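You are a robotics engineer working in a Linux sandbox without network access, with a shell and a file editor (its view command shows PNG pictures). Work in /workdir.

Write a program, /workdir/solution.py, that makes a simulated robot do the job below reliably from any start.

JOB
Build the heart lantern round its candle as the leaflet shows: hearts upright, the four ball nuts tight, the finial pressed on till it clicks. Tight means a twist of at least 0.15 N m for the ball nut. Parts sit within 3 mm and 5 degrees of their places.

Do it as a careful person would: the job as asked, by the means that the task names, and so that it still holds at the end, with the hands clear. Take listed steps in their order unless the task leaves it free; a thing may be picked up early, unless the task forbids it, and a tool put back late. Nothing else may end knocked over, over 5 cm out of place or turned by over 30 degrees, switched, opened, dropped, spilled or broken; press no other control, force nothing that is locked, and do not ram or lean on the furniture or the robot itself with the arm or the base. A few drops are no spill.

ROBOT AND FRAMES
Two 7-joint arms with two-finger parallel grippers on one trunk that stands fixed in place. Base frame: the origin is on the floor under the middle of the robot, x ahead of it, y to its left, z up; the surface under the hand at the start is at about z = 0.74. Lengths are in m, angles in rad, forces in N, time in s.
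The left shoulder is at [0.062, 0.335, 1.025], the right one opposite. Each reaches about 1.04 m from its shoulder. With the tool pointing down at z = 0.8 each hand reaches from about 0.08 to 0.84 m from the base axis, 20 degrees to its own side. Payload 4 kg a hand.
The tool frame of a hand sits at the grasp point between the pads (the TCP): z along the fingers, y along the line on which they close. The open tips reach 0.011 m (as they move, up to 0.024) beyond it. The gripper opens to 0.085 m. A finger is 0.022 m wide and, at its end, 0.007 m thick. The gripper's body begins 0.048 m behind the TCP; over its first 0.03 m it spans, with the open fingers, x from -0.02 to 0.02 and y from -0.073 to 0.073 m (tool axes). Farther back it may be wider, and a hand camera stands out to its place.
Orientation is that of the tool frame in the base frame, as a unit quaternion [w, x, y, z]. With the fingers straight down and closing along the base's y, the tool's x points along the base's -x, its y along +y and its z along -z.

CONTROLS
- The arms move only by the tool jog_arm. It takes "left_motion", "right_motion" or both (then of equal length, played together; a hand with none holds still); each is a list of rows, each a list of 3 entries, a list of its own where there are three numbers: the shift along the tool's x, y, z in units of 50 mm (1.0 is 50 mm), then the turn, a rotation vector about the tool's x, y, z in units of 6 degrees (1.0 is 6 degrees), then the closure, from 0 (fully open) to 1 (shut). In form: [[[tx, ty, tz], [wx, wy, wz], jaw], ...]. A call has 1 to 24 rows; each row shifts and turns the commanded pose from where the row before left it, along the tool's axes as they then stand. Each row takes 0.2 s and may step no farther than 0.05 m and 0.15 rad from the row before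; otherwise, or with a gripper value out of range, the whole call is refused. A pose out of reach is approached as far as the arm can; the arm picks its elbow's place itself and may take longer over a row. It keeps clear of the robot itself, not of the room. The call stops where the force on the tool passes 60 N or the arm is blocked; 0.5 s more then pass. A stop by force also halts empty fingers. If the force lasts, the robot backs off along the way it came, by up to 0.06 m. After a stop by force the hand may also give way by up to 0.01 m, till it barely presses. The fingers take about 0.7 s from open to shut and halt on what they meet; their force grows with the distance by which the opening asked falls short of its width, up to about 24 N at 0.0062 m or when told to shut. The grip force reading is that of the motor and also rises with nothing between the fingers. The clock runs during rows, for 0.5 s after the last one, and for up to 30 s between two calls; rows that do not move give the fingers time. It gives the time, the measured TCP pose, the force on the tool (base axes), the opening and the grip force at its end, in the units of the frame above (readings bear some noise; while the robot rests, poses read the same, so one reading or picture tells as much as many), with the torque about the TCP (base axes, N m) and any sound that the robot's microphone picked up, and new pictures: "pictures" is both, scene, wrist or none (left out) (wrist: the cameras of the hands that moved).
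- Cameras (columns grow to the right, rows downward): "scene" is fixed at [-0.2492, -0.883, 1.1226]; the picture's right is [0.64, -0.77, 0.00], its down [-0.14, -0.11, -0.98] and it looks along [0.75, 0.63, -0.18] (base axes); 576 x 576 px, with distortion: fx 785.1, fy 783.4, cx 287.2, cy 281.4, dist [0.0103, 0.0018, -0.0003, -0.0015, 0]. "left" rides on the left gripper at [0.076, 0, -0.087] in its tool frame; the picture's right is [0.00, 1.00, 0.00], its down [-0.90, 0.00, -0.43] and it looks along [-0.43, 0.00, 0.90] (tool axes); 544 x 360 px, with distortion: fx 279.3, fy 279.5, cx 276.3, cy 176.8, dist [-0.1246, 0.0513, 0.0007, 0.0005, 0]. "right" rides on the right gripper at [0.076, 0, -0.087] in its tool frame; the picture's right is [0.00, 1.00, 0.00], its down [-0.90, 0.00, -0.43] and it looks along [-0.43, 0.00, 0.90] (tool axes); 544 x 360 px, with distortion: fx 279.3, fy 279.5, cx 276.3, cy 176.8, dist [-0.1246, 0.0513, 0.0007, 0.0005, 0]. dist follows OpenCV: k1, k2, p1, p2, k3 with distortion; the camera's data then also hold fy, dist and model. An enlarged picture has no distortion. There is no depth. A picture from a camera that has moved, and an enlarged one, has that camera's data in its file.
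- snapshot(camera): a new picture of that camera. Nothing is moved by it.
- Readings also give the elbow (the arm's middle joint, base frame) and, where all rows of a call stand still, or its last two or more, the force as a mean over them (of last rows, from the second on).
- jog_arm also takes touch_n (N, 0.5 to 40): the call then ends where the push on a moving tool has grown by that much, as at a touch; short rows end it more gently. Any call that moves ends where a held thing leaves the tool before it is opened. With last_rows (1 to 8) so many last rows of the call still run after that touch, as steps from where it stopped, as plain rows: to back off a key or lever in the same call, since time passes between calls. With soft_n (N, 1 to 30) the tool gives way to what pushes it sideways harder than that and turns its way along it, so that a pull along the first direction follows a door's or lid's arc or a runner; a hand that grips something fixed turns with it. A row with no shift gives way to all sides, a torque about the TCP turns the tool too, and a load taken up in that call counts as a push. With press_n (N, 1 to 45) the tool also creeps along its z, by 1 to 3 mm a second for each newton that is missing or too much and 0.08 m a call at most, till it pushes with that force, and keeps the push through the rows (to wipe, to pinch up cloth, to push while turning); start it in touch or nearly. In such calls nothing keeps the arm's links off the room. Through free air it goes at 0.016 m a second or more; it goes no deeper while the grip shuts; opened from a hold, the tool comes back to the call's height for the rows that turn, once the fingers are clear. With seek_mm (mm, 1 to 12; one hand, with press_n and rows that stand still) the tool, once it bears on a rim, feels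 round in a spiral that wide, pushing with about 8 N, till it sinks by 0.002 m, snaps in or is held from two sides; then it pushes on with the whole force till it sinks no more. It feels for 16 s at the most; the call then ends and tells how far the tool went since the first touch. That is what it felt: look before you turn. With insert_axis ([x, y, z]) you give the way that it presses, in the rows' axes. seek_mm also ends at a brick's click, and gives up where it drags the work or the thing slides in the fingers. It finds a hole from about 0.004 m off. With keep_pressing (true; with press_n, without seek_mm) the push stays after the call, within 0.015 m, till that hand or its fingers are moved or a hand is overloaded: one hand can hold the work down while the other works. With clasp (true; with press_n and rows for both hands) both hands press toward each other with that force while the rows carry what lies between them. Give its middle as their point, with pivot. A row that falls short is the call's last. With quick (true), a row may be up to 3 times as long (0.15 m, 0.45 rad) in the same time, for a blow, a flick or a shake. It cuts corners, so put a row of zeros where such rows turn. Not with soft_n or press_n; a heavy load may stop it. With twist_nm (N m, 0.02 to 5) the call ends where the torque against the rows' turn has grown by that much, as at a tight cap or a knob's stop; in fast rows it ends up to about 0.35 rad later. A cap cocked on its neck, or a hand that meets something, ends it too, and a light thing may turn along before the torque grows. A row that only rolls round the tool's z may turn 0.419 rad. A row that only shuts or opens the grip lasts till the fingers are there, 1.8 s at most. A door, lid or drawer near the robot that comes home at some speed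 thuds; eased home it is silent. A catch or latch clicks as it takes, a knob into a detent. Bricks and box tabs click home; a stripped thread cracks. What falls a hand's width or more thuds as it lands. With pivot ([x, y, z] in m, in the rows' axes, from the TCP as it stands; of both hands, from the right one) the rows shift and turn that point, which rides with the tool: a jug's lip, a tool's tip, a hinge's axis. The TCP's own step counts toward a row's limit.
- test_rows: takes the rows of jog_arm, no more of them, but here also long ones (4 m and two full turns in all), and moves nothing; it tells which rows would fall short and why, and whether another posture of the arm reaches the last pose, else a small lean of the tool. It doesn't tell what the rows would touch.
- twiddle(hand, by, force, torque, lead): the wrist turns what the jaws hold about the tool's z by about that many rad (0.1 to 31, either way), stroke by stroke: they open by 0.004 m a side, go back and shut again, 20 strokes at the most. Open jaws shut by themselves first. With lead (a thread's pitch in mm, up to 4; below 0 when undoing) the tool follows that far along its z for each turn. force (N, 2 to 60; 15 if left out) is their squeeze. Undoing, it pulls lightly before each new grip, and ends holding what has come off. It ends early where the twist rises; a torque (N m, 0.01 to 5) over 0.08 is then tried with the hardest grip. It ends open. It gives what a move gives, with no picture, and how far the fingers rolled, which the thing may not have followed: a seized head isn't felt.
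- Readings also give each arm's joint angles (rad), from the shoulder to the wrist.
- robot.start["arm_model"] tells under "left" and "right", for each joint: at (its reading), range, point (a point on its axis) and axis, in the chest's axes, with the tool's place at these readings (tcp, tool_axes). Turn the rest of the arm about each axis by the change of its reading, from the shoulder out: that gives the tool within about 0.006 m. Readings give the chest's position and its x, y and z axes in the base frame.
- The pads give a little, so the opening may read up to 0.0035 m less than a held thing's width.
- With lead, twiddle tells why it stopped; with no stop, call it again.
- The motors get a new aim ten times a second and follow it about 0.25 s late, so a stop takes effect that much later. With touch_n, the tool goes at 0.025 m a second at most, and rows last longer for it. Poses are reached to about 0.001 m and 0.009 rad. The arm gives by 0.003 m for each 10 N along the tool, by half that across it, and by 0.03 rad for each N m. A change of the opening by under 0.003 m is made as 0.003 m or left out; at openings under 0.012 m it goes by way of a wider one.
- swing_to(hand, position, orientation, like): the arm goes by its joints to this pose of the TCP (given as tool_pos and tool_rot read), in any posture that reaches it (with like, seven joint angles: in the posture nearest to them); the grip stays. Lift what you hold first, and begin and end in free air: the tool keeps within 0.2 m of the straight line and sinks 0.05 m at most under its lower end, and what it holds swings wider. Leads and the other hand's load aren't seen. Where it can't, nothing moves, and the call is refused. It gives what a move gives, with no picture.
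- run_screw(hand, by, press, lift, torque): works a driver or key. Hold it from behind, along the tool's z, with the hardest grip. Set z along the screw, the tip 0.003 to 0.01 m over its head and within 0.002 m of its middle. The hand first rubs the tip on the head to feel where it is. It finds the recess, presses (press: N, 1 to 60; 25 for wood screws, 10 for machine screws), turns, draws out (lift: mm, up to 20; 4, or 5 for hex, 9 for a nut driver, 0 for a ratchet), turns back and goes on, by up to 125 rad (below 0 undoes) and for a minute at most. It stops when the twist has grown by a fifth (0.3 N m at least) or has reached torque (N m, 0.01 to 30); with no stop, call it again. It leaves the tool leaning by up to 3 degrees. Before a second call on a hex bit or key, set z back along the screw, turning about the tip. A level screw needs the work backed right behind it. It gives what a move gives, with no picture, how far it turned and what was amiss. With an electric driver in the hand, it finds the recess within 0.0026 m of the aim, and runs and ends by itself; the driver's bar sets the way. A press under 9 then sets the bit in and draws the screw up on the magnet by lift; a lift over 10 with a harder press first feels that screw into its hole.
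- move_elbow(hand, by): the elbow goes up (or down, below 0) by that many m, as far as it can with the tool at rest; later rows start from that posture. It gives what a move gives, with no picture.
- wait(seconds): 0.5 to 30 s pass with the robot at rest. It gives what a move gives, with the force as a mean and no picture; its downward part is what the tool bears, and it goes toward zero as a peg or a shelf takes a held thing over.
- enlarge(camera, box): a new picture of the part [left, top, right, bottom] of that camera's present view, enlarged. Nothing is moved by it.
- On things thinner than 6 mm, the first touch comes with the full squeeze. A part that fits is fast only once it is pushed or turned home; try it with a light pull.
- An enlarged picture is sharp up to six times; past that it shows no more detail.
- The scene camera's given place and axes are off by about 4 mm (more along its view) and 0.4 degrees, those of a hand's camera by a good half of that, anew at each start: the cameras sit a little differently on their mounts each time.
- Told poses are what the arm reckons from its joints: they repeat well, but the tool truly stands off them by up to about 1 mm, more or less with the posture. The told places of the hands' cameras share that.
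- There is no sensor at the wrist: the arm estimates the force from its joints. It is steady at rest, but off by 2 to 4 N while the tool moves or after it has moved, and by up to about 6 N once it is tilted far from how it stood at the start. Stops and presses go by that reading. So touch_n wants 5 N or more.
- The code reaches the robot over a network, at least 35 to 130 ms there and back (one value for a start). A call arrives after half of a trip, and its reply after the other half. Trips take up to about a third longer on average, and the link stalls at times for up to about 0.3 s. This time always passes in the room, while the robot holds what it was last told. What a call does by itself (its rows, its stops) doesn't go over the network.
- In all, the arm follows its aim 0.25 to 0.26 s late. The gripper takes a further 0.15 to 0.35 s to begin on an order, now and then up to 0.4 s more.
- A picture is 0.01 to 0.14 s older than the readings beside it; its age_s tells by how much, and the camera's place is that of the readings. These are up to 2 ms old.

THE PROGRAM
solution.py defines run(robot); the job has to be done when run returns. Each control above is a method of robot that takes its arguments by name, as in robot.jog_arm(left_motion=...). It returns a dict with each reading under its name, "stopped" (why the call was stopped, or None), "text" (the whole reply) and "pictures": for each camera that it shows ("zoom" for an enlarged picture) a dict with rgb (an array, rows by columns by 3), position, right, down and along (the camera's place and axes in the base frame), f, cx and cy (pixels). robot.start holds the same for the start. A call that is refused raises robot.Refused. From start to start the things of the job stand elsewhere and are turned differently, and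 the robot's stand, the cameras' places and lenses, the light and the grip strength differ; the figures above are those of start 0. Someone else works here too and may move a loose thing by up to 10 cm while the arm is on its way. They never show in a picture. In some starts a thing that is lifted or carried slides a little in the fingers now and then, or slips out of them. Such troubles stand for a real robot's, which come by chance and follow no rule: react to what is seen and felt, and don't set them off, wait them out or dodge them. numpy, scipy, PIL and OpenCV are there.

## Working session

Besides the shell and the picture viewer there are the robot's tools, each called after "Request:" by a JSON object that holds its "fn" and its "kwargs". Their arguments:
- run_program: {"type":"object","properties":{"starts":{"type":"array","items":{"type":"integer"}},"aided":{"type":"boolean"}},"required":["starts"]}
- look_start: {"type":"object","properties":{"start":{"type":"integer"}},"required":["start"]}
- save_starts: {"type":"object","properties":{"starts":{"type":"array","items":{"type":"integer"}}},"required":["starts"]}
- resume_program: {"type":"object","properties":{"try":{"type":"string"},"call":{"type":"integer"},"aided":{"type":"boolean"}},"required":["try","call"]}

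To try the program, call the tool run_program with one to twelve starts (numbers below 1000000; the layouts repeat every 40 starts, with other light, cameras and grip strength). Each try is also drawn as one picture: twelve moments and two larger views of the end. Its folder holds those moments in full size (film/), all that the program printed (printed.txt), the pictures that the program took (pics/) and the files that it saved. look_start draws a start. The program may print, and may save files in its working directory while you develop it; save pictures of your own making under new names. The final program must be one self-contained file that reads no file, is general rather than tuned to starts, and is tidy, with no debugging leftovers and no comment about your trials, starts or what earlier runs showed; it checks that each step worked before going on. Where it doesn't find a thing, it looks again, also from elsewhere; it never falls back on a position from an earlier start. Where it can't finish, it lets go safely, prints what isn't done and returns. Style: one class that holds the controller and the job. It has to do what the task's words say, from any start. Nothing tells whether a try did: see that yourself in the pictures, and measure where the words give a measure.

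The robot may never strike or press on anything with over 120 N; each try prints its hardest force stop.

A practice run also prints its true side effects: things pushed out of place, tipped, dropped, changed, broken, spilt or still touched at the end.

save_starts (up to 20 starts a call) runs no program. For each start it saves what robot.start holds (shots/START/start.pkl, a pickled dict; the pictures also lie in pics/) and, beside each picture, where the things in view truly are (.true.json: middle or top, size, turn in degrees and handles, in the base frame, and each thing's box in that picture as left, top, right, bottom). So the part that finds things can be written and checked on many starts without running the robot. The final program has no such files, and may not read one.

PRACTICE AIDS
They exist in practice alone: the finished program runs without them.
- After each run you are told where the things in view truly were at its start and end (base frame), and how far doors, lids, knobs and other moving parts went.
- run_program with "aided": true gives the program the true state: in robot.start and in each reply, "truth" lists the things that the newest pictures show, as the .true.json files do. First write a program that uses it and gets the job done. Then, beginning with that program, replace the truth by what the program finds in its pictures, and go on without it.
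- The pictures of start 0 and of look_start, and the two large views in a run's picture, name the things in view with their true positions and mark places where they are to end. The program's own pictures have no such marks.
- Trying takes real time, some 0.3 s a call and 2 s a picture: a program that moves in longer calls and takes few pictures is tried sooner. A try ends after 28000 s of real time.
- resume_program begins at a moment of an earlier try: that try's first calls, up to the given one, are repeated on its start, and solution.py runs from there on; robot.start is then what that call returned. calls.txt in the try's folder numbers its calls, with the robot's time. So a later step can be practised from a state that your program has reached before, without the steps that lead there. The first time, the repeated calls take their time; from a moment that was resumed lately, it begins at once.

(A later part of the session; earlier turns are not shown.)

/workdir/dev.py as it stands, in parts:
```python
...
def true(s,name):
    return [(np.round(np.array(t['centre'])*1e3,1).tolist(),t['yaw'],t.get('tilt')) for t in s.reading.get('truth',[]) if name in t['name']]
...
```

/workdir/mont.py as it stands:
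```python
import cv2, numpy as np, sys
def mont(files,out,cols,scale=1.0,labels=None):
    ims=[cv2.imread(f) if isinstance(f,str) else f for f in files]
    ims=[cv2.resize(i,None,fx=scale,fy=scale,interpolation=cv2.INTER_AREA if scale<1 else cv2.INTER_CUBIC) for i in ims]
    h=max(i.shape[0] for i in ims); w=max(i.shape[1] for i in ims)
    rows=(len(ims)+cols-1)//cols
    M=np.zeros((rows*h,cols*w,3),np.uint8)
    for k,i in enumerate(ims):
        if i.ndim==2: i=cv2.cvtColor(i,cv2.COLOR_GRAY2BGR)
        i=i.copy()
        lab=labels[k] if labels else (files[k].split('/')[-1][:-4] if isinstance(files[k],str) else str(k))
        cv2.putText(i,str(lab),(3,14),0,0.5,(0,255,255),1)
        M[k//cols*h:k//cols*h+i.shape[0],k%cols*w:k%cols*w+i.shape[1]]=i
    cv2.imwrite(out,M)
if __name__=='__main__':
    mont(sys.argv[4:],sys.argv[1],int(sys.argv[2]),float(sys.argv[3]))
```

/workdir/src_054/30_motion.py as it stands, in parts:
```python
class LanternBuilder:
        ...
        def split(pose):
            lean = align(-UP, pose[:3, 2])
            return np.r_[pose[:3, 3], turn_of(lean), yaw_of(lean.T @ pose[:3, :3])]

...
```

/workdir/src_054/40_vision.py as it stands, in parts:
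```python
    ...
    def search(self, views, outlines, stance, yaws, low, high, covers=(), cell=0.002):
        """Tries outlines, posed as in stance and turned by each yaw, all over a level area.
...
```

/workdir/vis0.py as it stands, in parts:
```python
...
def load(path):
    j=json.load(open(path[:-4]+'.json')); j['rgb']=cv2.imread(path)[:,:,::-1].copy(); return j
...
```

```bash
cd /workdir && cat src/30_motion.py; cat dev.py; cat x_n.py x_r.py
```

```text
class LanternBuilder:
    """The controller and the job."""

    def __init__(self, robot):
        self.robot = robot
        self.reading = dict(robot.start)
        self.bias = {hand: np.zeros(3) for hand in HANDS}
        self.aim = {hand: self.tool(hand) for hand in HANDS}
        self.jaw = {hand: 0.0 for hand in HANDS}
        self.mount = {hand: np.eye(4) for hand in HANDS}
        self.seen = dict(self.aim)
        self.held = {hand: None for hand in HANDS}
        self.things = []
        self.fixtures = []
        self.shunned = []
        self.wall = np.inf
        self.done = []
        self.sounds = ""
        self.chest = frame(self.reading["chest position"], np.array(self.reading["chest axes"]).T)
        model = self.reading["arm_model"]
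        self.shoulder = {hand: apply(self.chest, model[hand]["point"][1]) for hand in HANDS}
        chain = np.array(model["left"]["point"][1::2] + [model["left"]["tcp"]])
        self.links = np.linalg.norm(np.diff(chain, axis=0), axis=1)

    # ------------------------------------------------------------ readings

    def call(self, control, **arguments):
        reply = getattr(self.robot, control)(**arguments)
        self.reading.update(reply)
        self.sounds += reply.get("heard") or ""
        return reply

    def tool(self, hand):
        w, x, y, z = self.reading[hand + "_tool_rot"]
        return frame(self.reading[hand + "_tool_pos"] + self.bias[hand], Rotation.from_quat([x, y, z, w]).as_matrix())

    def width(self, hand):
        return self.reading[hand + "_grip_width"]

    def force(self, hand):
        return np.array(self.reading[hand + "_contact_force"])

    # ------------------------------------------------------------ reach and room

    def stretch(self, hand, pose):
        """From the shoulder to the wrist."""
        return apply(pose, -self.links[2] * UP) - self.shoulder[hand]

    def posture(self, hand, pose):
        """The joint angles that reach a pose with the elbow up."""
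        upper, fore = self.links[:2]
        way = self.stretch(hand, pose)
        length = np.clip(np.linalg.norm(way), upper - fore + MM, upper + fore - MM)
        heading = np.arctan2(way[1], way[0])
        bend = np.arccos((length ** 2 - upper ** 2 - fore ** 2) / (2 * upper * fore))
        lift = (np.arctan2(np.hypot(*way[:2]), way[2])
                - np.arccos((upper ** 2 + length ** 2 - fore ** 2) / (2 * upper * length)))
        wrist = (turn(heading * UP) @ turn([0, lift + bend, 0])).T @ pose[:3, :3]
        side = 1 if hand == "left" else -1
        return np.array([-side * heading, lift, 0, bend, side * np.arctan2(wrist[1, 2], wrist[0, 2]),
                         tilt_of(wrist), side * np.arctan2(-wrist[2, 1], wrist[2, 0])])

    def kinematics(self, hand, joints):
        """The tool pose, the elbow and the Jacobian at these joint angles."""
        model, pose, points, axes = self.reading["arm_model"][hand], self.chest, [], []
        for point, axis, change in zip(np.array(model["point"]), np.array(model["axis"]), joints - model["at"]):
            points.append(apply(pose, point))
            axes.append(pose[:3, :3] @ axis)
            pose = pose @ frame(point, turn(change * axis)) @ frame(-point)
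        pose = pose @ frame(model["tcp"], np.array(model["tool_axes"]).T)
        return pose, points[3], np.vstack([np.cross(axes, pose[:3, 3] - points).T, np.transpose(axes)])

    def elbow_room(self, joints, path):
        """How near the left elbow comes to the wall, as the arm follows a path with the least motion of its joints."""
        least = np.inf
        for goal in np.repeat(path, 4, axis=0):
            pose, elbow, jacobian = self.kinematics("left", joints)
            miss = np.r_[(goal - pose)[:3, 3], turn_of(goal @ inverse(pose))]
            step = jacobian.T @ np.linalg.solve(jacobian @ jacobian.T + 4e-4 * np.eye(6), miss)
            joints, least = joints + step / max(1, 6 * abs(step).max()), min(least, self.wall - elbow[1])
        return least

    def slack(self, hand, pose):
        """How much farther the wrist could reach."""
        return self.links[:2].sum() - 0.011 - np.linalg.norm(self.stretch(hand, pose))

    def reaches(self, hand, pose):
        wrist = backed(pose, self.links[2])
        if self.slack(hand, pose) < 0 or wrist[0, 3] < 0.15 or apart(wrist, frame(self.shoulder[OTHER[hand]])) < 0.17:
            return False
        joints = abs(self.posture(hand, pose))
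        return joints[3] < 2.3 and joints[4] < 2.0 and 0.3 < joints[5] < 1.9 and joints[6] < 2.65

    def strain(self, hand, pose):
        """How awkward a pose is for the wrist: rolled far, nearly straight, bent far, or near the wall or the trunk."""
        sway, bend, roll = abs(self.posture(hand, pose)[4:])
        least = min(bend, self.posture(hand, raised(pose, 0.08))[5] + 0.1)
        x, y, _ = backed(pose, self.links[2])[:3, 3]
        near = max(6 * (y - self.wall + 0.16), 3 * (0.25 - x))
        return 0.02 * roll + 0.5 * np.maximum([roll - 2.3, 0.55 - least, bend - 1.7, sway - 1.6, near], 0).sum()

    def leaned(self, hand, pose):
        """The pose with the wrist leant toward the shoulder, or set more upright, as far as the arm demands."""
        for _ in range(60):
            sway, bend = abs(self.posture(hand, pose)[4:6])
            if self.slack(hand, pose) < 0:
                axis = np.cross(pose[:3, 2], pose[:3, 3] - self.shoulder[hand])
            elif (sway > 2.05 or not 0.28 < bend < 1.95) and tilt_of(pose) < 150 * DEG:
                axis = np.cross(pose[:3, 2], -UP)
            else:
                break
            pose = frame(pose[:3, 3], turn(axis / np.linalg.norm(axis) * DEG) @ pose[:3, :3])
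        return pose

    def obstacles(self, without=()):
        """(pose, solid) of all that stands about."""
        skipped = [*without, *self.held.values()]
        return self.fixtures + [(thing.pose, solid) for thing in self.things
                                if not thing.lost and not any(thing is other for other in skipped)
                                for solid in SOLIDS[thing.kind]]

    def body(self, width, thing=None):
        """Points on the hand and on what it holds, also once that has slid down, in the tool frame."""
        points = [filling(solid) for solid in hand_solids(width)]
        if thing:
            points += [apply(raised(thing.grip, slide), skin(thing.kind)) for slide in (0, 0.02)]
        return np.vstack(points)

    def clearance(self, poses, body, without=(), enough=0.03):
        """The least distance between a body at these poses and the things about."""
        points = np.vstack([apply(pose, body) for pose in poses])
        least = enough
        for pose, solid in self.obstacles(without):
            middle, size = apply(pose, solid[0]), abs(pose[:3, :3]) @ solid[1] + enough
            near = points[points[:, 2] < middle[2] + size[2]]
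            near = near[(abs(near - middle) < size).all(1)]
            if len(near):
                least = min(least, distance(near, pose, solid).min())
        return least

    # ------------------------------------------------------------ moving

    def between(self, hand, start, goal, step):
        """Poses from start to goal; the wrist rolls the way that its joint allows."""
        def split(pose):
            lean = align(-UP, pose[:3, 2])
            return np.r_[pose[:3, 3], turn_of(lean), yaw_of(lean.T @ pose[:3, :3])]

        first, change = split(start), split(goal) - split(start)
        short = wrap(change[6])
        for roll in (short, short - np.copysign(2 * np.pi, short)):
            change[6] = roll
            count = int(max(np.linalg.norm(change[:3]) / step,
                            (np.linalg.norm(change[3:6]) + abs(roll)) / min(0.13, 6 * step))) + 1
            path = [frame(p[:3], turn(p[3:6]) @ turn(p[6] * UP) @ np.diag([1, -1, -1]))
                    for p in first + np.outer(np.arange(1, count + 1) / count, change)]
            wrist = [self.reading[hand + "_joint angles"][6]]
            wrist += [self.posture(hand, pose)[6] for pose in path]
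            if abs(short) < 0.1 or abs(np.unwrap(wrist)[-1]) < np.pi:
                break
        return path

    def follow(self, hand, path, rest=0, **options):
        """Runs through the poses; gives the last reply."""
        rows, first = [], self.aim[hand]
        last = first
        for pose in list(path) + [path[-1]] * rest:
            change = inverse(last) @ pose
            shift, spin = change[:3, 3], turn_of(change)
            parts = int(max(np.linalg.norm(shift) / 0.0495, np.linalg.norm(spin) / 0.148)) + 1
            rows += [[(turn(-spin * k / parts) @ shift / parts / 0.05).tolist(),
                      (spin / parts / (6 * DEG)).tolist(), self.jaw[hand]] for k in range(parts)]
            last = pose
        for row in range(0, len(rows), 24):
            reply = self.call("jog_arm", **{hand + "_motion": rows[row:row + 24]}, **options)
            if reply["stopped"]:
                break
        if reply["stopped"]:
            way = last[:3, 3] - first[:3, 3]
            last = blend(first, last, (self.tool(hand) - first)[:3, 3] @ way / max(way @ way, 1e-9))
        self.aim[hand] = self.tool(hand) if "press_n" in options else last
        self.aim.update({side: self.tool(side) for side in HANDS if not self.arrived(side, self.aim[side])})
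        self.check_hold(hand, reply)
        return reply

    def arrived(self, hand, pose):
        shift, spin = gap(pose, self.tool(hand))
        return shift < 0.008 and spin < 3 * DEG

    def check_hold(self, hand, reply):
        """Notices when the held thing has slipped from the fingers."""
        thing = self.held[hand]
        gone = self.width(hand) < MM or "left the tool" in (reply["stopped"] or "")
        if thing and gone and self.jaw[hand] == 1 and not thing.built:
            thing.pose, thing.lost, self.held[hand] = self.aim[hand] @ thing.grip, True, None
            raise Slip(f"the {thing.kind} slipped from the fingers")

    def move(self, hand, goal, step=0.03, rest=0, **options):
        return self.follow(hand, self.between(hand, self.aim[hand], goal, step), rest, **options)

    def route(self, hand, start, goal, body):
        """Poses from over the start to over the goal, off the wall and at the lowest height that clears everything."""
        for height in np.arange(max(start[2, 3], goal[2, 3]), 1.2, 0.02):
            over = [raised(pose, height - pose[2, 3]) for pose in (start, goal)]
            across = [self.leaned(hand, pose) for pose in over[:1] + self.between(hand, *over, 0.04)]
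            across = [frame([0, min(0, self.wall - 0.02 - apply(pose, body)[:, 1].max()), 0]) @ pose for pose in across]
            low = apart(start, goal) > 0.04 and min(apply(pose, body)[:, 2].min() for pose in across) < TABLE + 0.115
            if not low and self.clearance(across, body) > 0.016:
                return over, across[1:]
        raise Trouble(f"there is no free way for the {hand} hand")

    def swing(self, hand, like):
        """Takes the arm to the posture nearest to these joint angles, with the tool at its place."""
        aim = self.aim[hand]
        self.check_hold(hand, self.call(
            "swing_to", hand=hand, position=(aim[:3, 3] - self.bias[hand]).tolist(), like=like.tolist(),
            orientation=np.roll(Rotation.from_matrix(aim[:3, :3]).as_quat(), 1).tolist()))

    def raise_elbow(self, hand):
        """Rolling the tool swings the elbow out, toward the wall or the other arm. An arm that is wound
        round is unwound high over the table."""
        aim = self.aim[hand]
        usual = self.posture(hand, aim)
        wound = abs(usual - self.reading[hand + "_joint angles"])[[0, 2, 5]].max() > 1.7
        if wound and abs(usual[6]) < 2.6 and aim[2, 3] > 1.05:
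            self.swing(hand, usual)
        aside = np.cross(self.stretch(hand, aim), UP)
        swung = abs((self.reading[hand + "_elbow"] - self.shoulder[hand]) @ aside) > 0.08 * np.linalg.norm(aside)
        if swung and usual[1] > 0.1:
            self.call("move_elbow", hand=hand, by=0.2)

    def tuck_elbow(self, path):
        """Swings the left elbow inward till it will stay clear of the wall along a path."""
        for _ in range(6):
            joints = np.array(self.reading["left_joint angles"])
            if self.elbow_room(joints, path) > 0.095:
                return
            step = 0.35 * np.linalg.svd(self.kinematics("left", joints)[2])[2][-1]
            self.swing("left", min(joints + step, joints - step, key=lambda like: self.kinematics("left", like)[1][1]))

    def travel(self, hand, goal):
        """Up, across and down to the goal."""
        start, thing = self.aim[hand], self.held[hand]
        over, across = self.route(hand, start, goal, self.body(self.width(hand), thing))
        legs = [self.between(hand, start, over[0], 0.035), across, over[1:] + self.between(hand, over[1], goal, 0.03)]
        for k, leg in enumerate(legs):
            leg = [self.leaned(hand, pose) for pose in leg]
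            if abs(leg[-1] - self.aim[hand]).max() < 1e-6:
                continue
            if k and hand == "left":
                self.tuck_elbow(leg)
            if self.follow(hand, leg, rest=1)["stopped"]:
                raise Trouble(f"the {hand} hand was stopped on its way")
            self.raise_elbow(hand)
        if not self.arrived(hand, self.leaned(hand, goal)):
            raise Trouble(f"the {hand} hand didn't get to its place")

    def approach(self, hand, pose):
        """Goes as near to a pose as the wall and the things under it allow."""
        body = self.body(self.width(hand))
        pose = frame([0, min(0, self.wall - 0.025 - apply(pose, body)[:, 1].max()), 0]) @ pose
        while pose[2, 3] < 1.15 and self.clearance([self.leaned(hand, pose)], body) < 0.018:
            pose = raised(pose, 0.02)
        self.travel(hand, pose)

    def set_jaw(self, hand, width):
        """Opens or shuts the fingers; gives the opening that they come to."""
        self.jaw[hand] = float(np.clip(1 - width / OPENING, 0, 1))
        self.follow(hand, [self.aim[hand]])
        return self.width(hand)

    def use(self, hand):
        """Takes the other hand out of the way."""
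        self.park(OTHER[hand])

    def park(self, hand):
        self.travel(hand, downward([0.45, 1.15 * self.shoulder[hand][1], 1.08], np.pi))

import pickle, time, os, sys, traceback
np.set_printoptions(suppress=True, linewidth=200)
def brief(T): return f"({T[0,3]*1e3:.1f},{T[1,3]*1e3:.1f},{T[2,3]*1e3:.1f}) y{np.degrees(yaw_of(T)):.1f} t{np.degrees(min(tilt_of(T),np.pi-tilt_of(T))):.1f}"
class Dev(LanternBuilder):
    ncall=0; nfit=0; npic=0; verbose=True; draw=True; maxtr=14; maxt=2500
    def __init__(s,robot,resume=None):
        s.t0=time.time(); Dev.me=s
        if resume:
            s.__dict__.update(pickle.load(open('/workdir/runs/%s/ckpt_%s.pkl'%tuple(resume.split('/')),'rb'))); s.robot=robot
            robot.start['pictures']=s.pics0; s.t0=time.time(); s.npic=0; s.__dict__.setdefault('bias',{h:np.zeros(3) for h in HANDS})
            s.wall=s.fixtures[1][0][1,3]; s.chest=frame(s.reading['chest position'],np.array(s.reading['chest axes']).T); s.__dict__.setdefault('seen',dict(s.aim)); s.__dict__.setdefault('shunned',[]); s.__dict__.setdefault('sounds',''); s.ntr=0
            for t in s.things:
                if not hasattr(t,'on'): t.on=s.one('base') if t.built else None
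                if not hasattr(t,'lost'): t.lost=False; t.built|=t.kind=='base' and hasattr(s,'site')
        else:
            LanternBuilder.__init__(s,robot); s.pics0=robot.start['pictures']
            s.tag='%d'%(abs(hash(tuple(robot.start['right_tool_pos'])))%1000)
    def save(s,name,quiet=False):
        d={k:v for k,v in s.__dict__.items() if k!='robot'}
        pickle.dump(d,open(f'ckpt_{name}.pkl','wb')); line=f'== CKPT {name} call {s.ncall} t {s.reading["t"]} real {time.time()-s.t0:.0f}'
        s.log(line,not quiet)
    def log(s,line,loud=True):
        open('log.txt','a').write(line+'\n')
        if loud: print(line)
    def call(s,control,**a):
        try: r=LanternBuilder.call(s,control,**a)
        except s.robot.Refused as e: s.log(f'  REFUSED {control} {str(e)[:200]}'); raise
        s.ncall+=1
        if control in('snapshot','enlarge'): s.npic+=1; return r
        h=a.get('hand') or ('left' if 'left_motion' in a else 'right')
        ex={k:v for k,v in r.items() if k not in('text','pictures','t','stopped','truth') and not k.startswith(('left_','right_','chest','stopped')) and 'joints allow' not in k and not k.startswith(('hardest press','stops so far'))}
        opt={k:(round(v,3) if isinstance(v,float) else v) for k,v in a.items() if not k.endswith('motion') and k not in('hand','insert_axis','pivot','position','orientation','like')}
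        ex={k:v for k,v in ex.items() if not(control=='move_elbow' and 'out of reach' in k)}
        loud=s.verbose is True or ex or (r['stopped'] and 'as much as was asked' not in r['stopped']) or (s.verbose and 'touch_n' in a and s.held[h])
        if control=='twiddle' and not s.verbose: loud=False
        s.log(' '.join(map(str,[f"  #{s.ncall} t{r['t']:.0f} {h[0]} {'' if control=='jog_arm' else control}",brief(s.tool(h)),'F',r[h+'_contact_force'],'Mz',r[h+'_wrist_torque'][2],'w%.1f'%(r[h+'_grip_width']*1e3),'q%.1f,%.1f'%tuple(r[h+'_joint angles'][2::4]),'E%.0f'%(1e3*(s.wall-r['left_elbow'][1])) if h=='left' and s.wall-r['left_elbow'][1]<.11 else '',opt or '',(r['stopped'] or '').replace('stopped in row','STOP').replace('the force on the tool changed by as much as was asked','touch').split('; the commanded')[0].replace(' (left hand)','').replace(' (right hand)','')[:200],ex or ''])),loud)
        return r
    def view_of(s,hand,picture):
        v=LanternBuilder.view_of(s,hand,picture); v.n=s.ncall; v.npic=s.npic; return v
    def fit(s,views,outlines,pose,play,pivot=None,reach=0.004,covers=(),**k):
        out=LanternBuilder.fit(s,views,outlines,pose,play,pivot,reach,covers,**k); s.nfit+=1
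        bare=[{k:x for k,x in vars(v).items() if k not in('rgb','layers')} for v in views]
        with open('fits.pkl','ab') as f: pickle.dump(dict(n=s.nfit,views=bare,outlines=outlines,pose=pose,play=play,pivot=pivot,reach=reach,covers=covers,out=out),f)
        who=sys._getframe(1).f_code.co_name.replace('<genexpr>','sight')
        d=inverse(frame(pose[:3,3]))@out[0]
        s.log(f'  fit{s.nfit} {who} #{s.ncall} {brief(out[0])} d {np.round(d[:3,3]*1e3,1)} q{out[1]:.2f}',s.verbose or out[1]<0.5)
        if s.draw:
            ims=[]
            for v in views[-2:]:
                im=cv2.resize(v.rgb[:,:,::-1].astype(np.uint8),None,fx=1.5,fy=1.5,interpolation=cv2.INTER_CUBIC)
                rows=s.edges(v,outlines,out[0],0.001,covers)
                for P,r in zip(s.project(v,apply(out[0],rows[:,:3])),rows):
                    ok=r[8]>5 and abs((P-r[5:7])@r[3:5])*r[7]<max(.0005,.8*r[7])
                    cv2.circle(im,tuple(np.int32(((P+.5)*1.5-.5)*16)),12,(0,255,0) if ok else (255,0,255),-1,cv2.LINE_AA,4)
                ims.append(im[:536])
            cv2.imwrite(f'fit{s.nfit:03d}_{who}.jpg',np.hstack(ims),[1,88])
        return out
    def recover(s,thing):
        a=thing.pose; n=s.ncall; LanternBuilder.recover(s,thing); s.log(f'  RECOVERED {thing.kind} #{n}-{s.ncall} {brief(a)} -> {brief(thing.pose)}')
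    def locate(s,views,kind,*a):
        out=LanternBuilder.locate(s,views,kind,*a); s.log(f'  locate {kind} {out[0]:.2f} {brief(out[1])}',s.verbose and len(views)>1); return out
    def regroup(s):
        s.ntr=getattr(s,'ntr',0)+1
        if s.ntr>s.maxtr or s.reading['t']>s.maxt: raise Stuck('dev cap')
        s.call('snapshot',camera='scene'); s.npic+=0; s.save(f'trouble{s.ntr}',quiet=True); LanternBuilder.regroup(s)
    goal=None
    def enter_grooves(s,hand,goal):
        s.goal=goal; s.log(f'  GROOVES {brief(goal)} vs base {np.round((inverse(s.one("base").pose@s.held[hand].seat)@goal)[:2,3]*1e3,2)} {np.degrees(yaw_of(inverse(s.one("base").pose@s.held[hand].seat)@goal)):.2f}',False)
        try: out=LanternBuilder.enter_grooves(s,hand,goal)
        finally: s.goal=None
        if out is None: s.log(f'  CAUGHT #{s.ncall}'); s.scene(goal[:3,3]+.1*UP,.12)
        return out
    def look(s,hand):
        v=LanternBuilder.look(s,hand)
        if s.goal is not None:
            d=inverse(s.goal)@v.tool@s.held[hand].grip; s.log(f'  MISS {np.round(d[:3,3]*1e3,2)} rot {np.round(np.degrees(turn_of(d)),2)}',False)
        return v
    def sight(s,hand,*a,**k):
        g=s.held[hand].grip; out=LanternBuilder.sight(s,hand,*a,**k); d=gap(g,out[0])
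        s.log(f'  SIGHT #{s.ncall} {s.held[hand].kind} {np.round((out[0]-g)[:3,3]*1e3,1)} {np.degrees(d[1]):.1f}deg q{out[1]:.2f}',d[0]>.005)
        return out
    def examine(s,nut):
        LanternBuilder.examine(s,nut); s.log(f'  EXAMINE #{s.ncall} {brief(nut.pose)} tilt {np.degrees(tilt_of(nut.pose)):.0f}',tilt_of(nut.pose)>.1)
    def scene(s,point,half):
        v=LanternBuilder.view_of(s,'left',s.pics0['scene']); u=s.project(v,np.array(point),v.told); r=half*v.focus[0]/apply(inverse(v.told),point)[2]
        return s.call('enlarge',camera='scene',box=[int(np.clip(x,0,576)) for x in(u[0]-r,u[1]-r,u[0]+r,u[1]+r)])
    def truth(s,name,r=None): return [t for t in (r or s.reading).get('truth',[]) if t['name'].endswith(name)]
def _init(e,*a):
    Exception.__init__(e,*a); s=Dev.me; s.log(f'  TROUBLE #{s.ncall} {a[0]} | '+'>'.join([f.name for f in traceback.extract_stack()][:-1][-5:]))
Trouble.__init__=_init
NAMES=[x[0] for x in LanternBuilder.steps(SimpleNamespace(done=[],**dict.fromkeys('survey place_base fit_cup fit_candle fit_post fit_panel fit_roof fit_nut tighten fit_finial'.split())))]
def stretch(s,first,last):
    s.done=NAMES[:NAMES.index(first)]
    while last not in s.done:
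        if s.attempt(s.advance):
            print('GAVE UP in',s.step); s.call('snapshot',camera='scene'); s.look('left'); s.look('right'); s.save('trouble'); return False
        s.save(s.step.replace(' ','_'),quiet=True)
    return True
def layout(s):
    p=np.r_[s.front,s.one('panel rack').pose[:2,3],s.one('post rack').pose[:2,3]]
    return int(np.argmin([np.linalg.norm(p-q) for q in np.load('/workdir/racks.npy')]))
def lay(s,hand,t,place,lean,height=0.004):
    """dev only: leans a thing over and lets it fall"""
    goal=s.take(hand,t,[place@frame(yaw=y) for y in ((0,np.pi) if t.kind in PANELS else QUARTERS)])
    s.carry(hand,raised(goal,.02)); s.move(hand,frame(goal[:3,3]+height*UP,turn(np.array(lean)*DEG)@goal[:3,:3])@inverse(t.grip),step=.01)
    t.pose=s.aim[hand]@t.grip; s.release(hand,.05); t.lost=True; s.park(hand); s.call('snapshot',camera='scene')
def true(s,name):
    return [(np.round(np.array(t['centre'])*1e3,1).tolist(),t['yaw'],t.get('tilt')) for t in s.reading.get('truth',[]) if name in t['name']]
def mid(t): return brief(middle_of(t.kind,t.pose))
class Dropper(Dev):
    """dev only: lets a panel go on its way, to practise the recovery"""
    part=None
    def find_grooves(s,hand,side,seat):
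        if s.part is not None:
            t=s.held[hand]; goal=s.one('base').pose@seat@frame([0,0,.182])@inverse(t.grip)
            over,across=s.route(hand,s.aim[hand],goal,s.body(.004,t)); n=max(1,round(s.part*len(across))); s.part=None
            s.move(hand,s.leaned(hand,over[0])); s.follow(hand,across[:n-1] or across[:1]); s.jaw[hand]=.6; s.follow(hand,across[n-1:n+1],rest=2)
            t.pose,t.lost,s.held[hand]=s.aim[hand]@t.grip,True,None; raise Trouble('dropped on purpose at '+brief(t.pose))
        return Dev.find_grooves(s,hand,side,seat)
def _recover(s,thing):
    a=thing.pose; n=s.ncall; LanternBuilder.recover(s,thing); f=(lambda p:brief(middle_of(thing.kind,p))) if thing.kind in LYING else brief
    s.log(f'  RECOVERED {thing.kind} #{n}-{s.ncall} {f(a)} -> {f(thing.pose)}')
    if thing.kind in PANELS: s.scene(middle_of(thing.kind,thing.pose)[:3,3],.16); s.save(f'found{s.ncall}',quiet=True)
Dev.recover=_recover
def _rim(s,p):
    r=LanternBuilder.rim_plan(s,p)
    if r: T=p.pose@r[1]; s.log(f'  RIM #{s.ncall} {r[0]} tips {np.round(apply(r[1],.0244*UP)[::2]*1e3)} head {np.degrees(np.arctan2(T[1,2],T[0,2])):.0f} down {-np.degrees(np.arcsin(T[2,2])):.0f} lean {np.degrees(np.arcsin(abs(r[1][1,2]))):.0f}')
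    return r
Dev.rim_plan=_rim
def _jaw(s,hand,w):
    out=LanternBuilder.set_jaw(s,hand,w)
    if sys._getframe(1).f_code.co_name in('lift_by_rim','walk_round'): s.scene(s.aim[hand][:3,3],.14); s.look(hand)
    return out
Dev.set_jaw=_jaw
def _walk(s,hand):
    p=s.held[hand]; s.scene(s.aim[hand][:3,3],.16); LanternBuilder.walk_round(s,hand); s.log(f'  STOOD #{s.ncall} {mid(p)} hold {np.round(inverse(p.grip)[:3,3]*1e3,1)}')
Dev.walk_round=_walk
def run(robot):
    s=Dev(robot); s.verbose=False; s.maxt=1500
    if not stretch(s,'finding the parts','the base'): return
    def go(t):
        a=t.pose; s.verbose=True; s.nudge(t); s.verbose=False; b=t.pose; s.recover(t)
        print('NUDGE',t.kind,brief(a),'want',brief(b),'got',brief(t.pose))
    for t in (s.one('finial'),s.one('nut')):
        print(s.attempt(lambda: go(t)))
    if not stretch(s,'the cup','post 1'): return
    t=s.all('post')[1]
    def drop():
        lay(s,'left',t,next(s.free_places(t,'left')),(20,0,0)); s.recover(t)
    print(s.attempt(drop)); print(s.attempt(lambda: go(t)))
    if stretch(s,'post 2','post 4'): print('DONE')
    s.attempt(s.withdraw); s.save('end')
def run(robot):
    s=Dev(robot,resume='041_start212/trouble2'); s.verbose=False; s.maxt=3500
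    print(s.attempt(lambda: LanternBuilder.regroup(s)))
    if stretch(s,'post 4','post 4'): print('DONE')
    s.attempt(s.withdraw); s.save('end')
```

```bash
cd /workdir && wc -l runs/054_start36/calls.txt && sed -n '745,800p' runs/054_start36/calls.txt | cut -c1-260; ls runs/054_start36
```

```text
762 runs/054_start36/calls.txt
745 1971.8 s jog_arm
746 1971.8 s enlarge
747 1975.6 s jog_arm
748 1976.8 s jog_arm
749 1976.8 s enlarge
750 1981.5 s jog_arm
751 1983.5 s jog_arm
752 1983.5 s enlarge
753 1984.7 s jog_arm
754 1986.2 s jog_arm
755 1988.0 s jog_arm
756 1989.3 s jog_arm
757 1990.7 s jog_arm
758 1992.7 s jog_arm
759 1993.6 s jog_arm
760 1993.7 s enlarge
761 1996.2 s jog_arm
762 1999.7 s jog_arm
calls.txt
film
film.png
pics
printed.txt
solution.py
```

```bash
cd /workdir && sed -n '636,762p' runs/054_start36/calls.txt | awk '{printf "%s:%s:%s  ", $1,$2,$4}'; echo; ls runs/054_start36/pics | grep png | tail -60 | tr '\n' ' '; python3 - <<'E'
import json,glob,numpy as np
for f in sorted(glob.glob('runs/054_start36/pics/*.json')):
    n=int(f.split('/')[-1].split('_')[0])
    if n>=750:
        d=json.load(open(f)); print(f.split('/')[-1],np.round(d.get('position',0),3),np.round(d.get('along',0),2),np.round(d.get('right',0),2),round(d.get('f',0)))
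E
```

```text
636:1772.3:jog_arm  637:1772.4:enlarge  638:1773.4:jog_arm  639:1775.2:jog_arm  640:1776.5:jog_arm  641:1779.3:jog_arm  642:1781.0:jog_arm  643:1781.1:enlarge  644:1782.1:jog_arm  645:1783.8:jog_arm  646:1785.2:jog_arm  647:1798.3:twiddle  648:1799.5:jog_arm  649:1800.9:jog_arm  650:1802.0:jog_arm  651:1803.4:jog_arm  652:1804.9:jog_arm  653:1808.3:jog_arm  654:1809.3:jog_arm  655:1813.8:jog_arm  656:1813.9:enlarge  657:1814.9:jog_arm  658:1816.6:jog_arm  659:1817.8:jog_arm  660:1820.6:jog_arm  661:1822.3:jog_arm  662:1822.4:enlarge  663:1823.4:jog_arm  664:1825.2:jog_arm  665:1826.5:jog_arm  666:1841.7:twiddle  667:1842.9:jog_arm  668:1844.2:jog_arm  669:1845.4:jog_arm  670:1846.7:jog_arm  671:1848.3:jog_arm  672:1852.0:jog_arm  673:1853.0:jog_arm  674:1854.4:jog_arm  675:1854.4:enlarge  676:1855.5:jog_arm  677:1857.2:jog_arm  678:1858.3:jog_arm  679:1861.2:jog_arm  680:1862.9:jog_arm  681:1863.0:enlarge  682:1864.0:jog_arm  683:1865.7:jog_arm  684:1867.1:jog_arm  685:1880.2:twiddle  686:1881.2:jog_arm  687:1882.5:jog_arm  688:1883.9:jog_arm  689:1885.2:jog_arm  690:1887.8:jog_arm  691:1891.3:jog_arm  692:1893.9:jog_arm  693:1896.0:jog_arm  694:1896.1:enlarge  695:1897.3:jog_arm  696:1899.0:jog_arm  697:1900.7:jog_arm  698:1902.4:jog_arm  699:1903.8:jog_arm  700:1905.7:jog_arm  701:1906.7:jog_arm  702:1906.7:enlarge  703:1910.1:jog_arm  704:1912.2:jog_arm  705:1912.3:enlarge  706:1914.0:jog_arm  707:1915.3:jog_arm  708:1915.4:enlarge  709:1916.8:jog_arm  710:1917.9:jog_arm  711:1918.0:enlarge  712:1921.8:jog_arm  713:1924.0:jog_arm  714:1924.1:enlarge  715:1925.0:jog_arm  716:1928.6:jog_arm  717:1928.7:enlarge  718:1932.3:jog_arm  719:1933.4:jog_arm  720:1933.5:enlarge  721:1938.5:jog_arm  722:1940.5:jog_arm  723:1940.5:enlarge  724:1941.6:jog_arm  725:1943.5:jog_arm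  726:1944.8:jog_arm  727:1946.6:jog_arm  728:1947.9:jog_arm  729:1949.9:jog_arm  730:1950.9:jog_arm  731:1950.9:enlarge  732:1953.6:jog_arm  733:1955.7:jog_arm  734:1955.8:enlarge  735:1957.1:jog_arm  736:1958.3:jog_arm  737:1958.3:enlarge  738:1959.8:jog_arm  739:1961.0:jog_arm  740:1961.0:enlarge  741:1964.8:jog_arm  742:1967.0:jog_arm  743:1967.0:enlarge  744:1968.0:jog_arm  745:1971.8:jog_arm  746:1971.8:enlarge  747:1975.6:jog_arm  748:1976.8:jog_arm  749:1976.8:enlarge  750:1981.5:jog_arm  751:1983.5:jog_arm  752:1983.5:enlarge  753:1984.7:jog_arm  754:1986.2:jog_arm  755:1988.0:jog_arm  756:1989.3:jog_arm  757:1990.7:jog_arm  758:1992.7:jog_arm  759:1993.6:jog_arm  760:1993.7:enlarge  761:1996.2:jog_arm  762:1999.7:jog_arm  
541_zoom.png 543_left.png 545_zoom.png 560_zoom.png 561_zoom.png 565_zoom.png 568_zoom.png 571_zoom.png 579_zoom.png 580_zoom.png 581_zoom.png 583_left.png 585_zoom.png 599_zoom.png 600_zoom.png 603_zoom.png 607_zoom.png 611_zoom.png 619_zoom.png 620_zoom.png 621_zoom.png 623_left.png 625_left.png 627_zoom.png 641_zoom.png 642_zoom.png 644_zoom.png 648_zoom.png 651_zoom.png 659_zoom.png 660_zoom.png 661_zoom.png 663_left.png 665_zoom.png 680_zoom.png 686_zoom.png 699_zoom.png 705_zoom.png 718_zoom.png 725_zoom.png 738_zoom.png 744_zoom.png 757_zoom.png 765_zoom.png 768_zoom.png 772_zoom.png 775_zoom.png 778_zoom.png 781_zoom.png 784_zoom.png 787_zoom.png 795_zoom.png 798_zoom.png 801_zoom.png 804_zoom.png 807_zoom.png 810_zoom.png 813_zoom.png 816_zoom.png 824_zoom.png 757_zoom.json [0.823 0.044 0.929] [-0.13  0.03 -0.99] [-0.26 -0.97 -0.  ] 903
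765_zoom.json [0.824 0.043 0.93 ] [-0.13  0.03 -0.99] [-0.27 -0.96  0.  ] 903
768_zoom.json [ 0.631 -0.069  1.22 ] [-0. -0. -1.] [-0. -1.  0.] 525
772_zoom.json [0.632 0.05  1.221] [-0. -0. -1.] [-0. -1.  0.] 535
775_zoom.json [0.632 0.169 1.222] [-0. -0. -1.] [-0. -1.  0.] 532
778_zoom.json [ 0.815 -0.023  1.047] [ 0.29  0.26 -0.92] [-0.88 -0.3  -0.37] 1456
781_zoom.json [0.879 0.07  1.061] [ 0.02 -0.16 -0.99] [-0.04 -0.99  0.16] 1414
784_zoom.json [0.822 0.157 1.028] [ 0.24 -0.53 -0.81] [ 0.88 -0.24  0.42] 1576
787_zoom.json [0.84  0.048 0.931] [-0.11  0.06 -0.99] [-0.48 -0.88 -0.  ] 947
795_zoom.json [0.84  0.048 0.93 ] [-0.11  0.06 -0.99] [-0.48 -0.88  0.  ] 947
798_zoom.json [ 0.63  -0.061  1.221] [ 0.  0. -1.] [-0. -1. -0.] 561
801_zoom.json [0.631 0.06  1.221] [ 0.  0. -1.] [-0. -1. -0.] 570
804_zoom.json [0.632 0.18  1.221] [-0.  0. -1.] [ 0. -1. -0.] 562
807_zoom.json [ 0.821 -0.044  1.048] [ 0.35  0.23 -0.91] [-0.86 -0.31 -0.41] 1492
810_zoom.json [0.886 0.05  1.061] [ 0.07 -0.19 -0.98] [-0.05 -0.98  0.19] 1402
813_zoom.json [0.83  0.136 1.024] [ 0.28 -0.56 -0.78] [ 0.85 -0.23  0.47] 1562
816_zoom.json [0.834 0.032 0.932] [-0.03  0.01 -1.  ] [-0.26 -0.97  0.  ] 903
824_zoom.json [0.834 0.032 0.933] [-0.02  0.   -1.  ] [-0.26 -0.96  0.  ] 909
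```

Request:
{"fn": "save_starts", "kwargs": {"starts": [32,33,34,35,36,37,38,39]}}

```text
shots/32: start.pkl, pics/000_scene.true.json, pics/000_right.true.json, pics/000_left.true.json
shots/33: start.pkl, pics/000_scene.true.json, pics/000_right.true.json, pics/000_left.true.json
shots/34: start.pkl, pics/000_scene.true.json, pics/000_right.true.json, pics/000_left.true.json
shots/35: start.pkl, pics/000_scene.true.json, pics/000_right.true.json, pics/000_left.true.json
shots/36: start.pkl, pics/000_scene.true.json, pics/000_right.true.json, pics/000_left.true.json
shots/37: start.pkl, pics/000_scene.true.json, pics/000_right.true.json, pics/000_left.true.json
shots/38: start.pkl, pics/000_scene.true.json, pics/000_right.true.json, pics/000_left.true.json
shots/39: start.pkl, pics/000_scene.true.json, pics/000_right.true.json, pics/000_left.true.json
```

```bash
cd /workdir && P=runs/054_start36/pics; python3 mont.py v/a.png 3 0.8 $P/757_zoom.png $P/787_zoom.png $P/816_zoom.png $P/765_zoom.png $P/795_zoom.png $P/824_zoom.png $P/778_zoom.png $P/781_zoom.png $P/784_zoom.png
```

```text
(no output)
```

View /workdir/v/a.png

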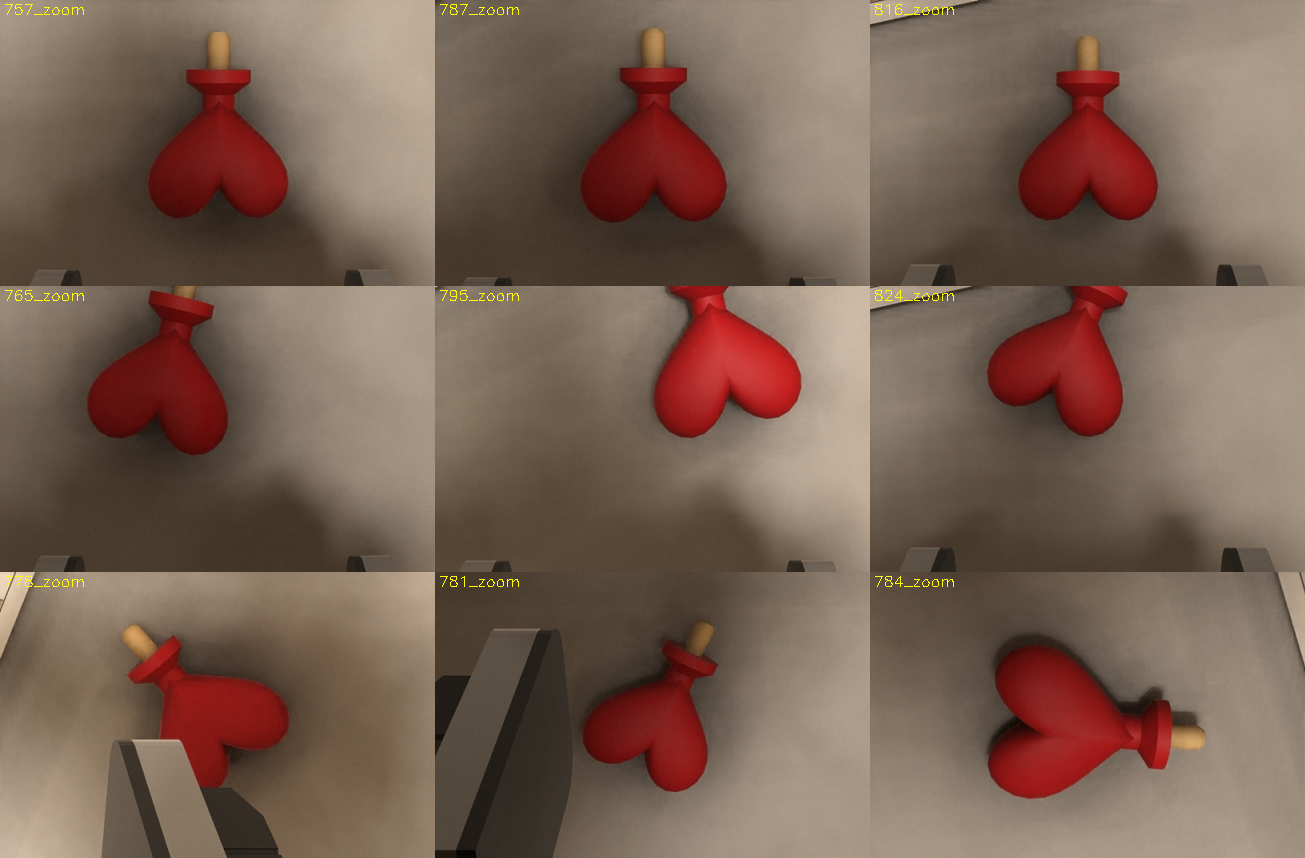

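```bash
cd /workdir && python3 - <<'E'
import json,glob,numpy as np
for k in range(40):
    seen={}
    for f in glob.glob(f'shots/{k}/pics/*.true.json'):
        d=json.load(open(f))
        for t in (d if isinstance(d,list) else d.get('things',d)):
            seen[t['name']]=t
    for n,t in seen.items():
        if 'finial' in n: print(k,{a:b for a,b in t.items() if a not in('box','name','handles')})
    if not any('finial' in n for n in seen): print(k,'-')
E
```

```text
0 -
1 -
2 -
3 -
4 -
5 -
6 -
7 -
8 -
9 -
10 -
11 -
12 -
13 -
14 -
15 -
16 -
17 -
18 -
19 -
20 -
21 -
22 -
23 -
24 -
25 -
26 -
27 -
28 -
29 -
30 -
31 -
32 -
33 -
34 -
35 -
36 -
37 -
38 {'centre': [0.459, 0.095, 0.747], 'size': [0.036, 0.016, 0.047], 'yaw': -96.0, 'tilt': 93, 'foot_top_z': [0.737, 0.758]}
39 -
```

```bash
cd /workdir && python3 - <<'E'
import re,glob
pat=re.compile(r'#(\d+) t\d+ (\w)\s+\(([-\d.]+),([-\d.]+),([-\d.]+)\) y([-\d.]+) t([\d.]+) F (\[.*?\]) Mz \S+ w([\d.]+)')
for f in sorted(glob.glob('runs/0[345]*/log.txt')):
    L=[l for l in open(f) if pat.search(l)]
    for a,b in zip(L,L[1:]):
        m,n=pat.search(a),pat.search(b)
        if 'touch_n' in a and 44.5<float(m[9])<48 and float(m[5])<790 and float(n[9])<40 and float(m[7])>3:
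            print(f.split('/')[1],m[1],m[2],m[3],m[4],m[5],'tilt',m[7],'F',m[8],'->',n[5],n[8],'w',n[9],'STOP' in a)
E
```

```text
(no output)
```

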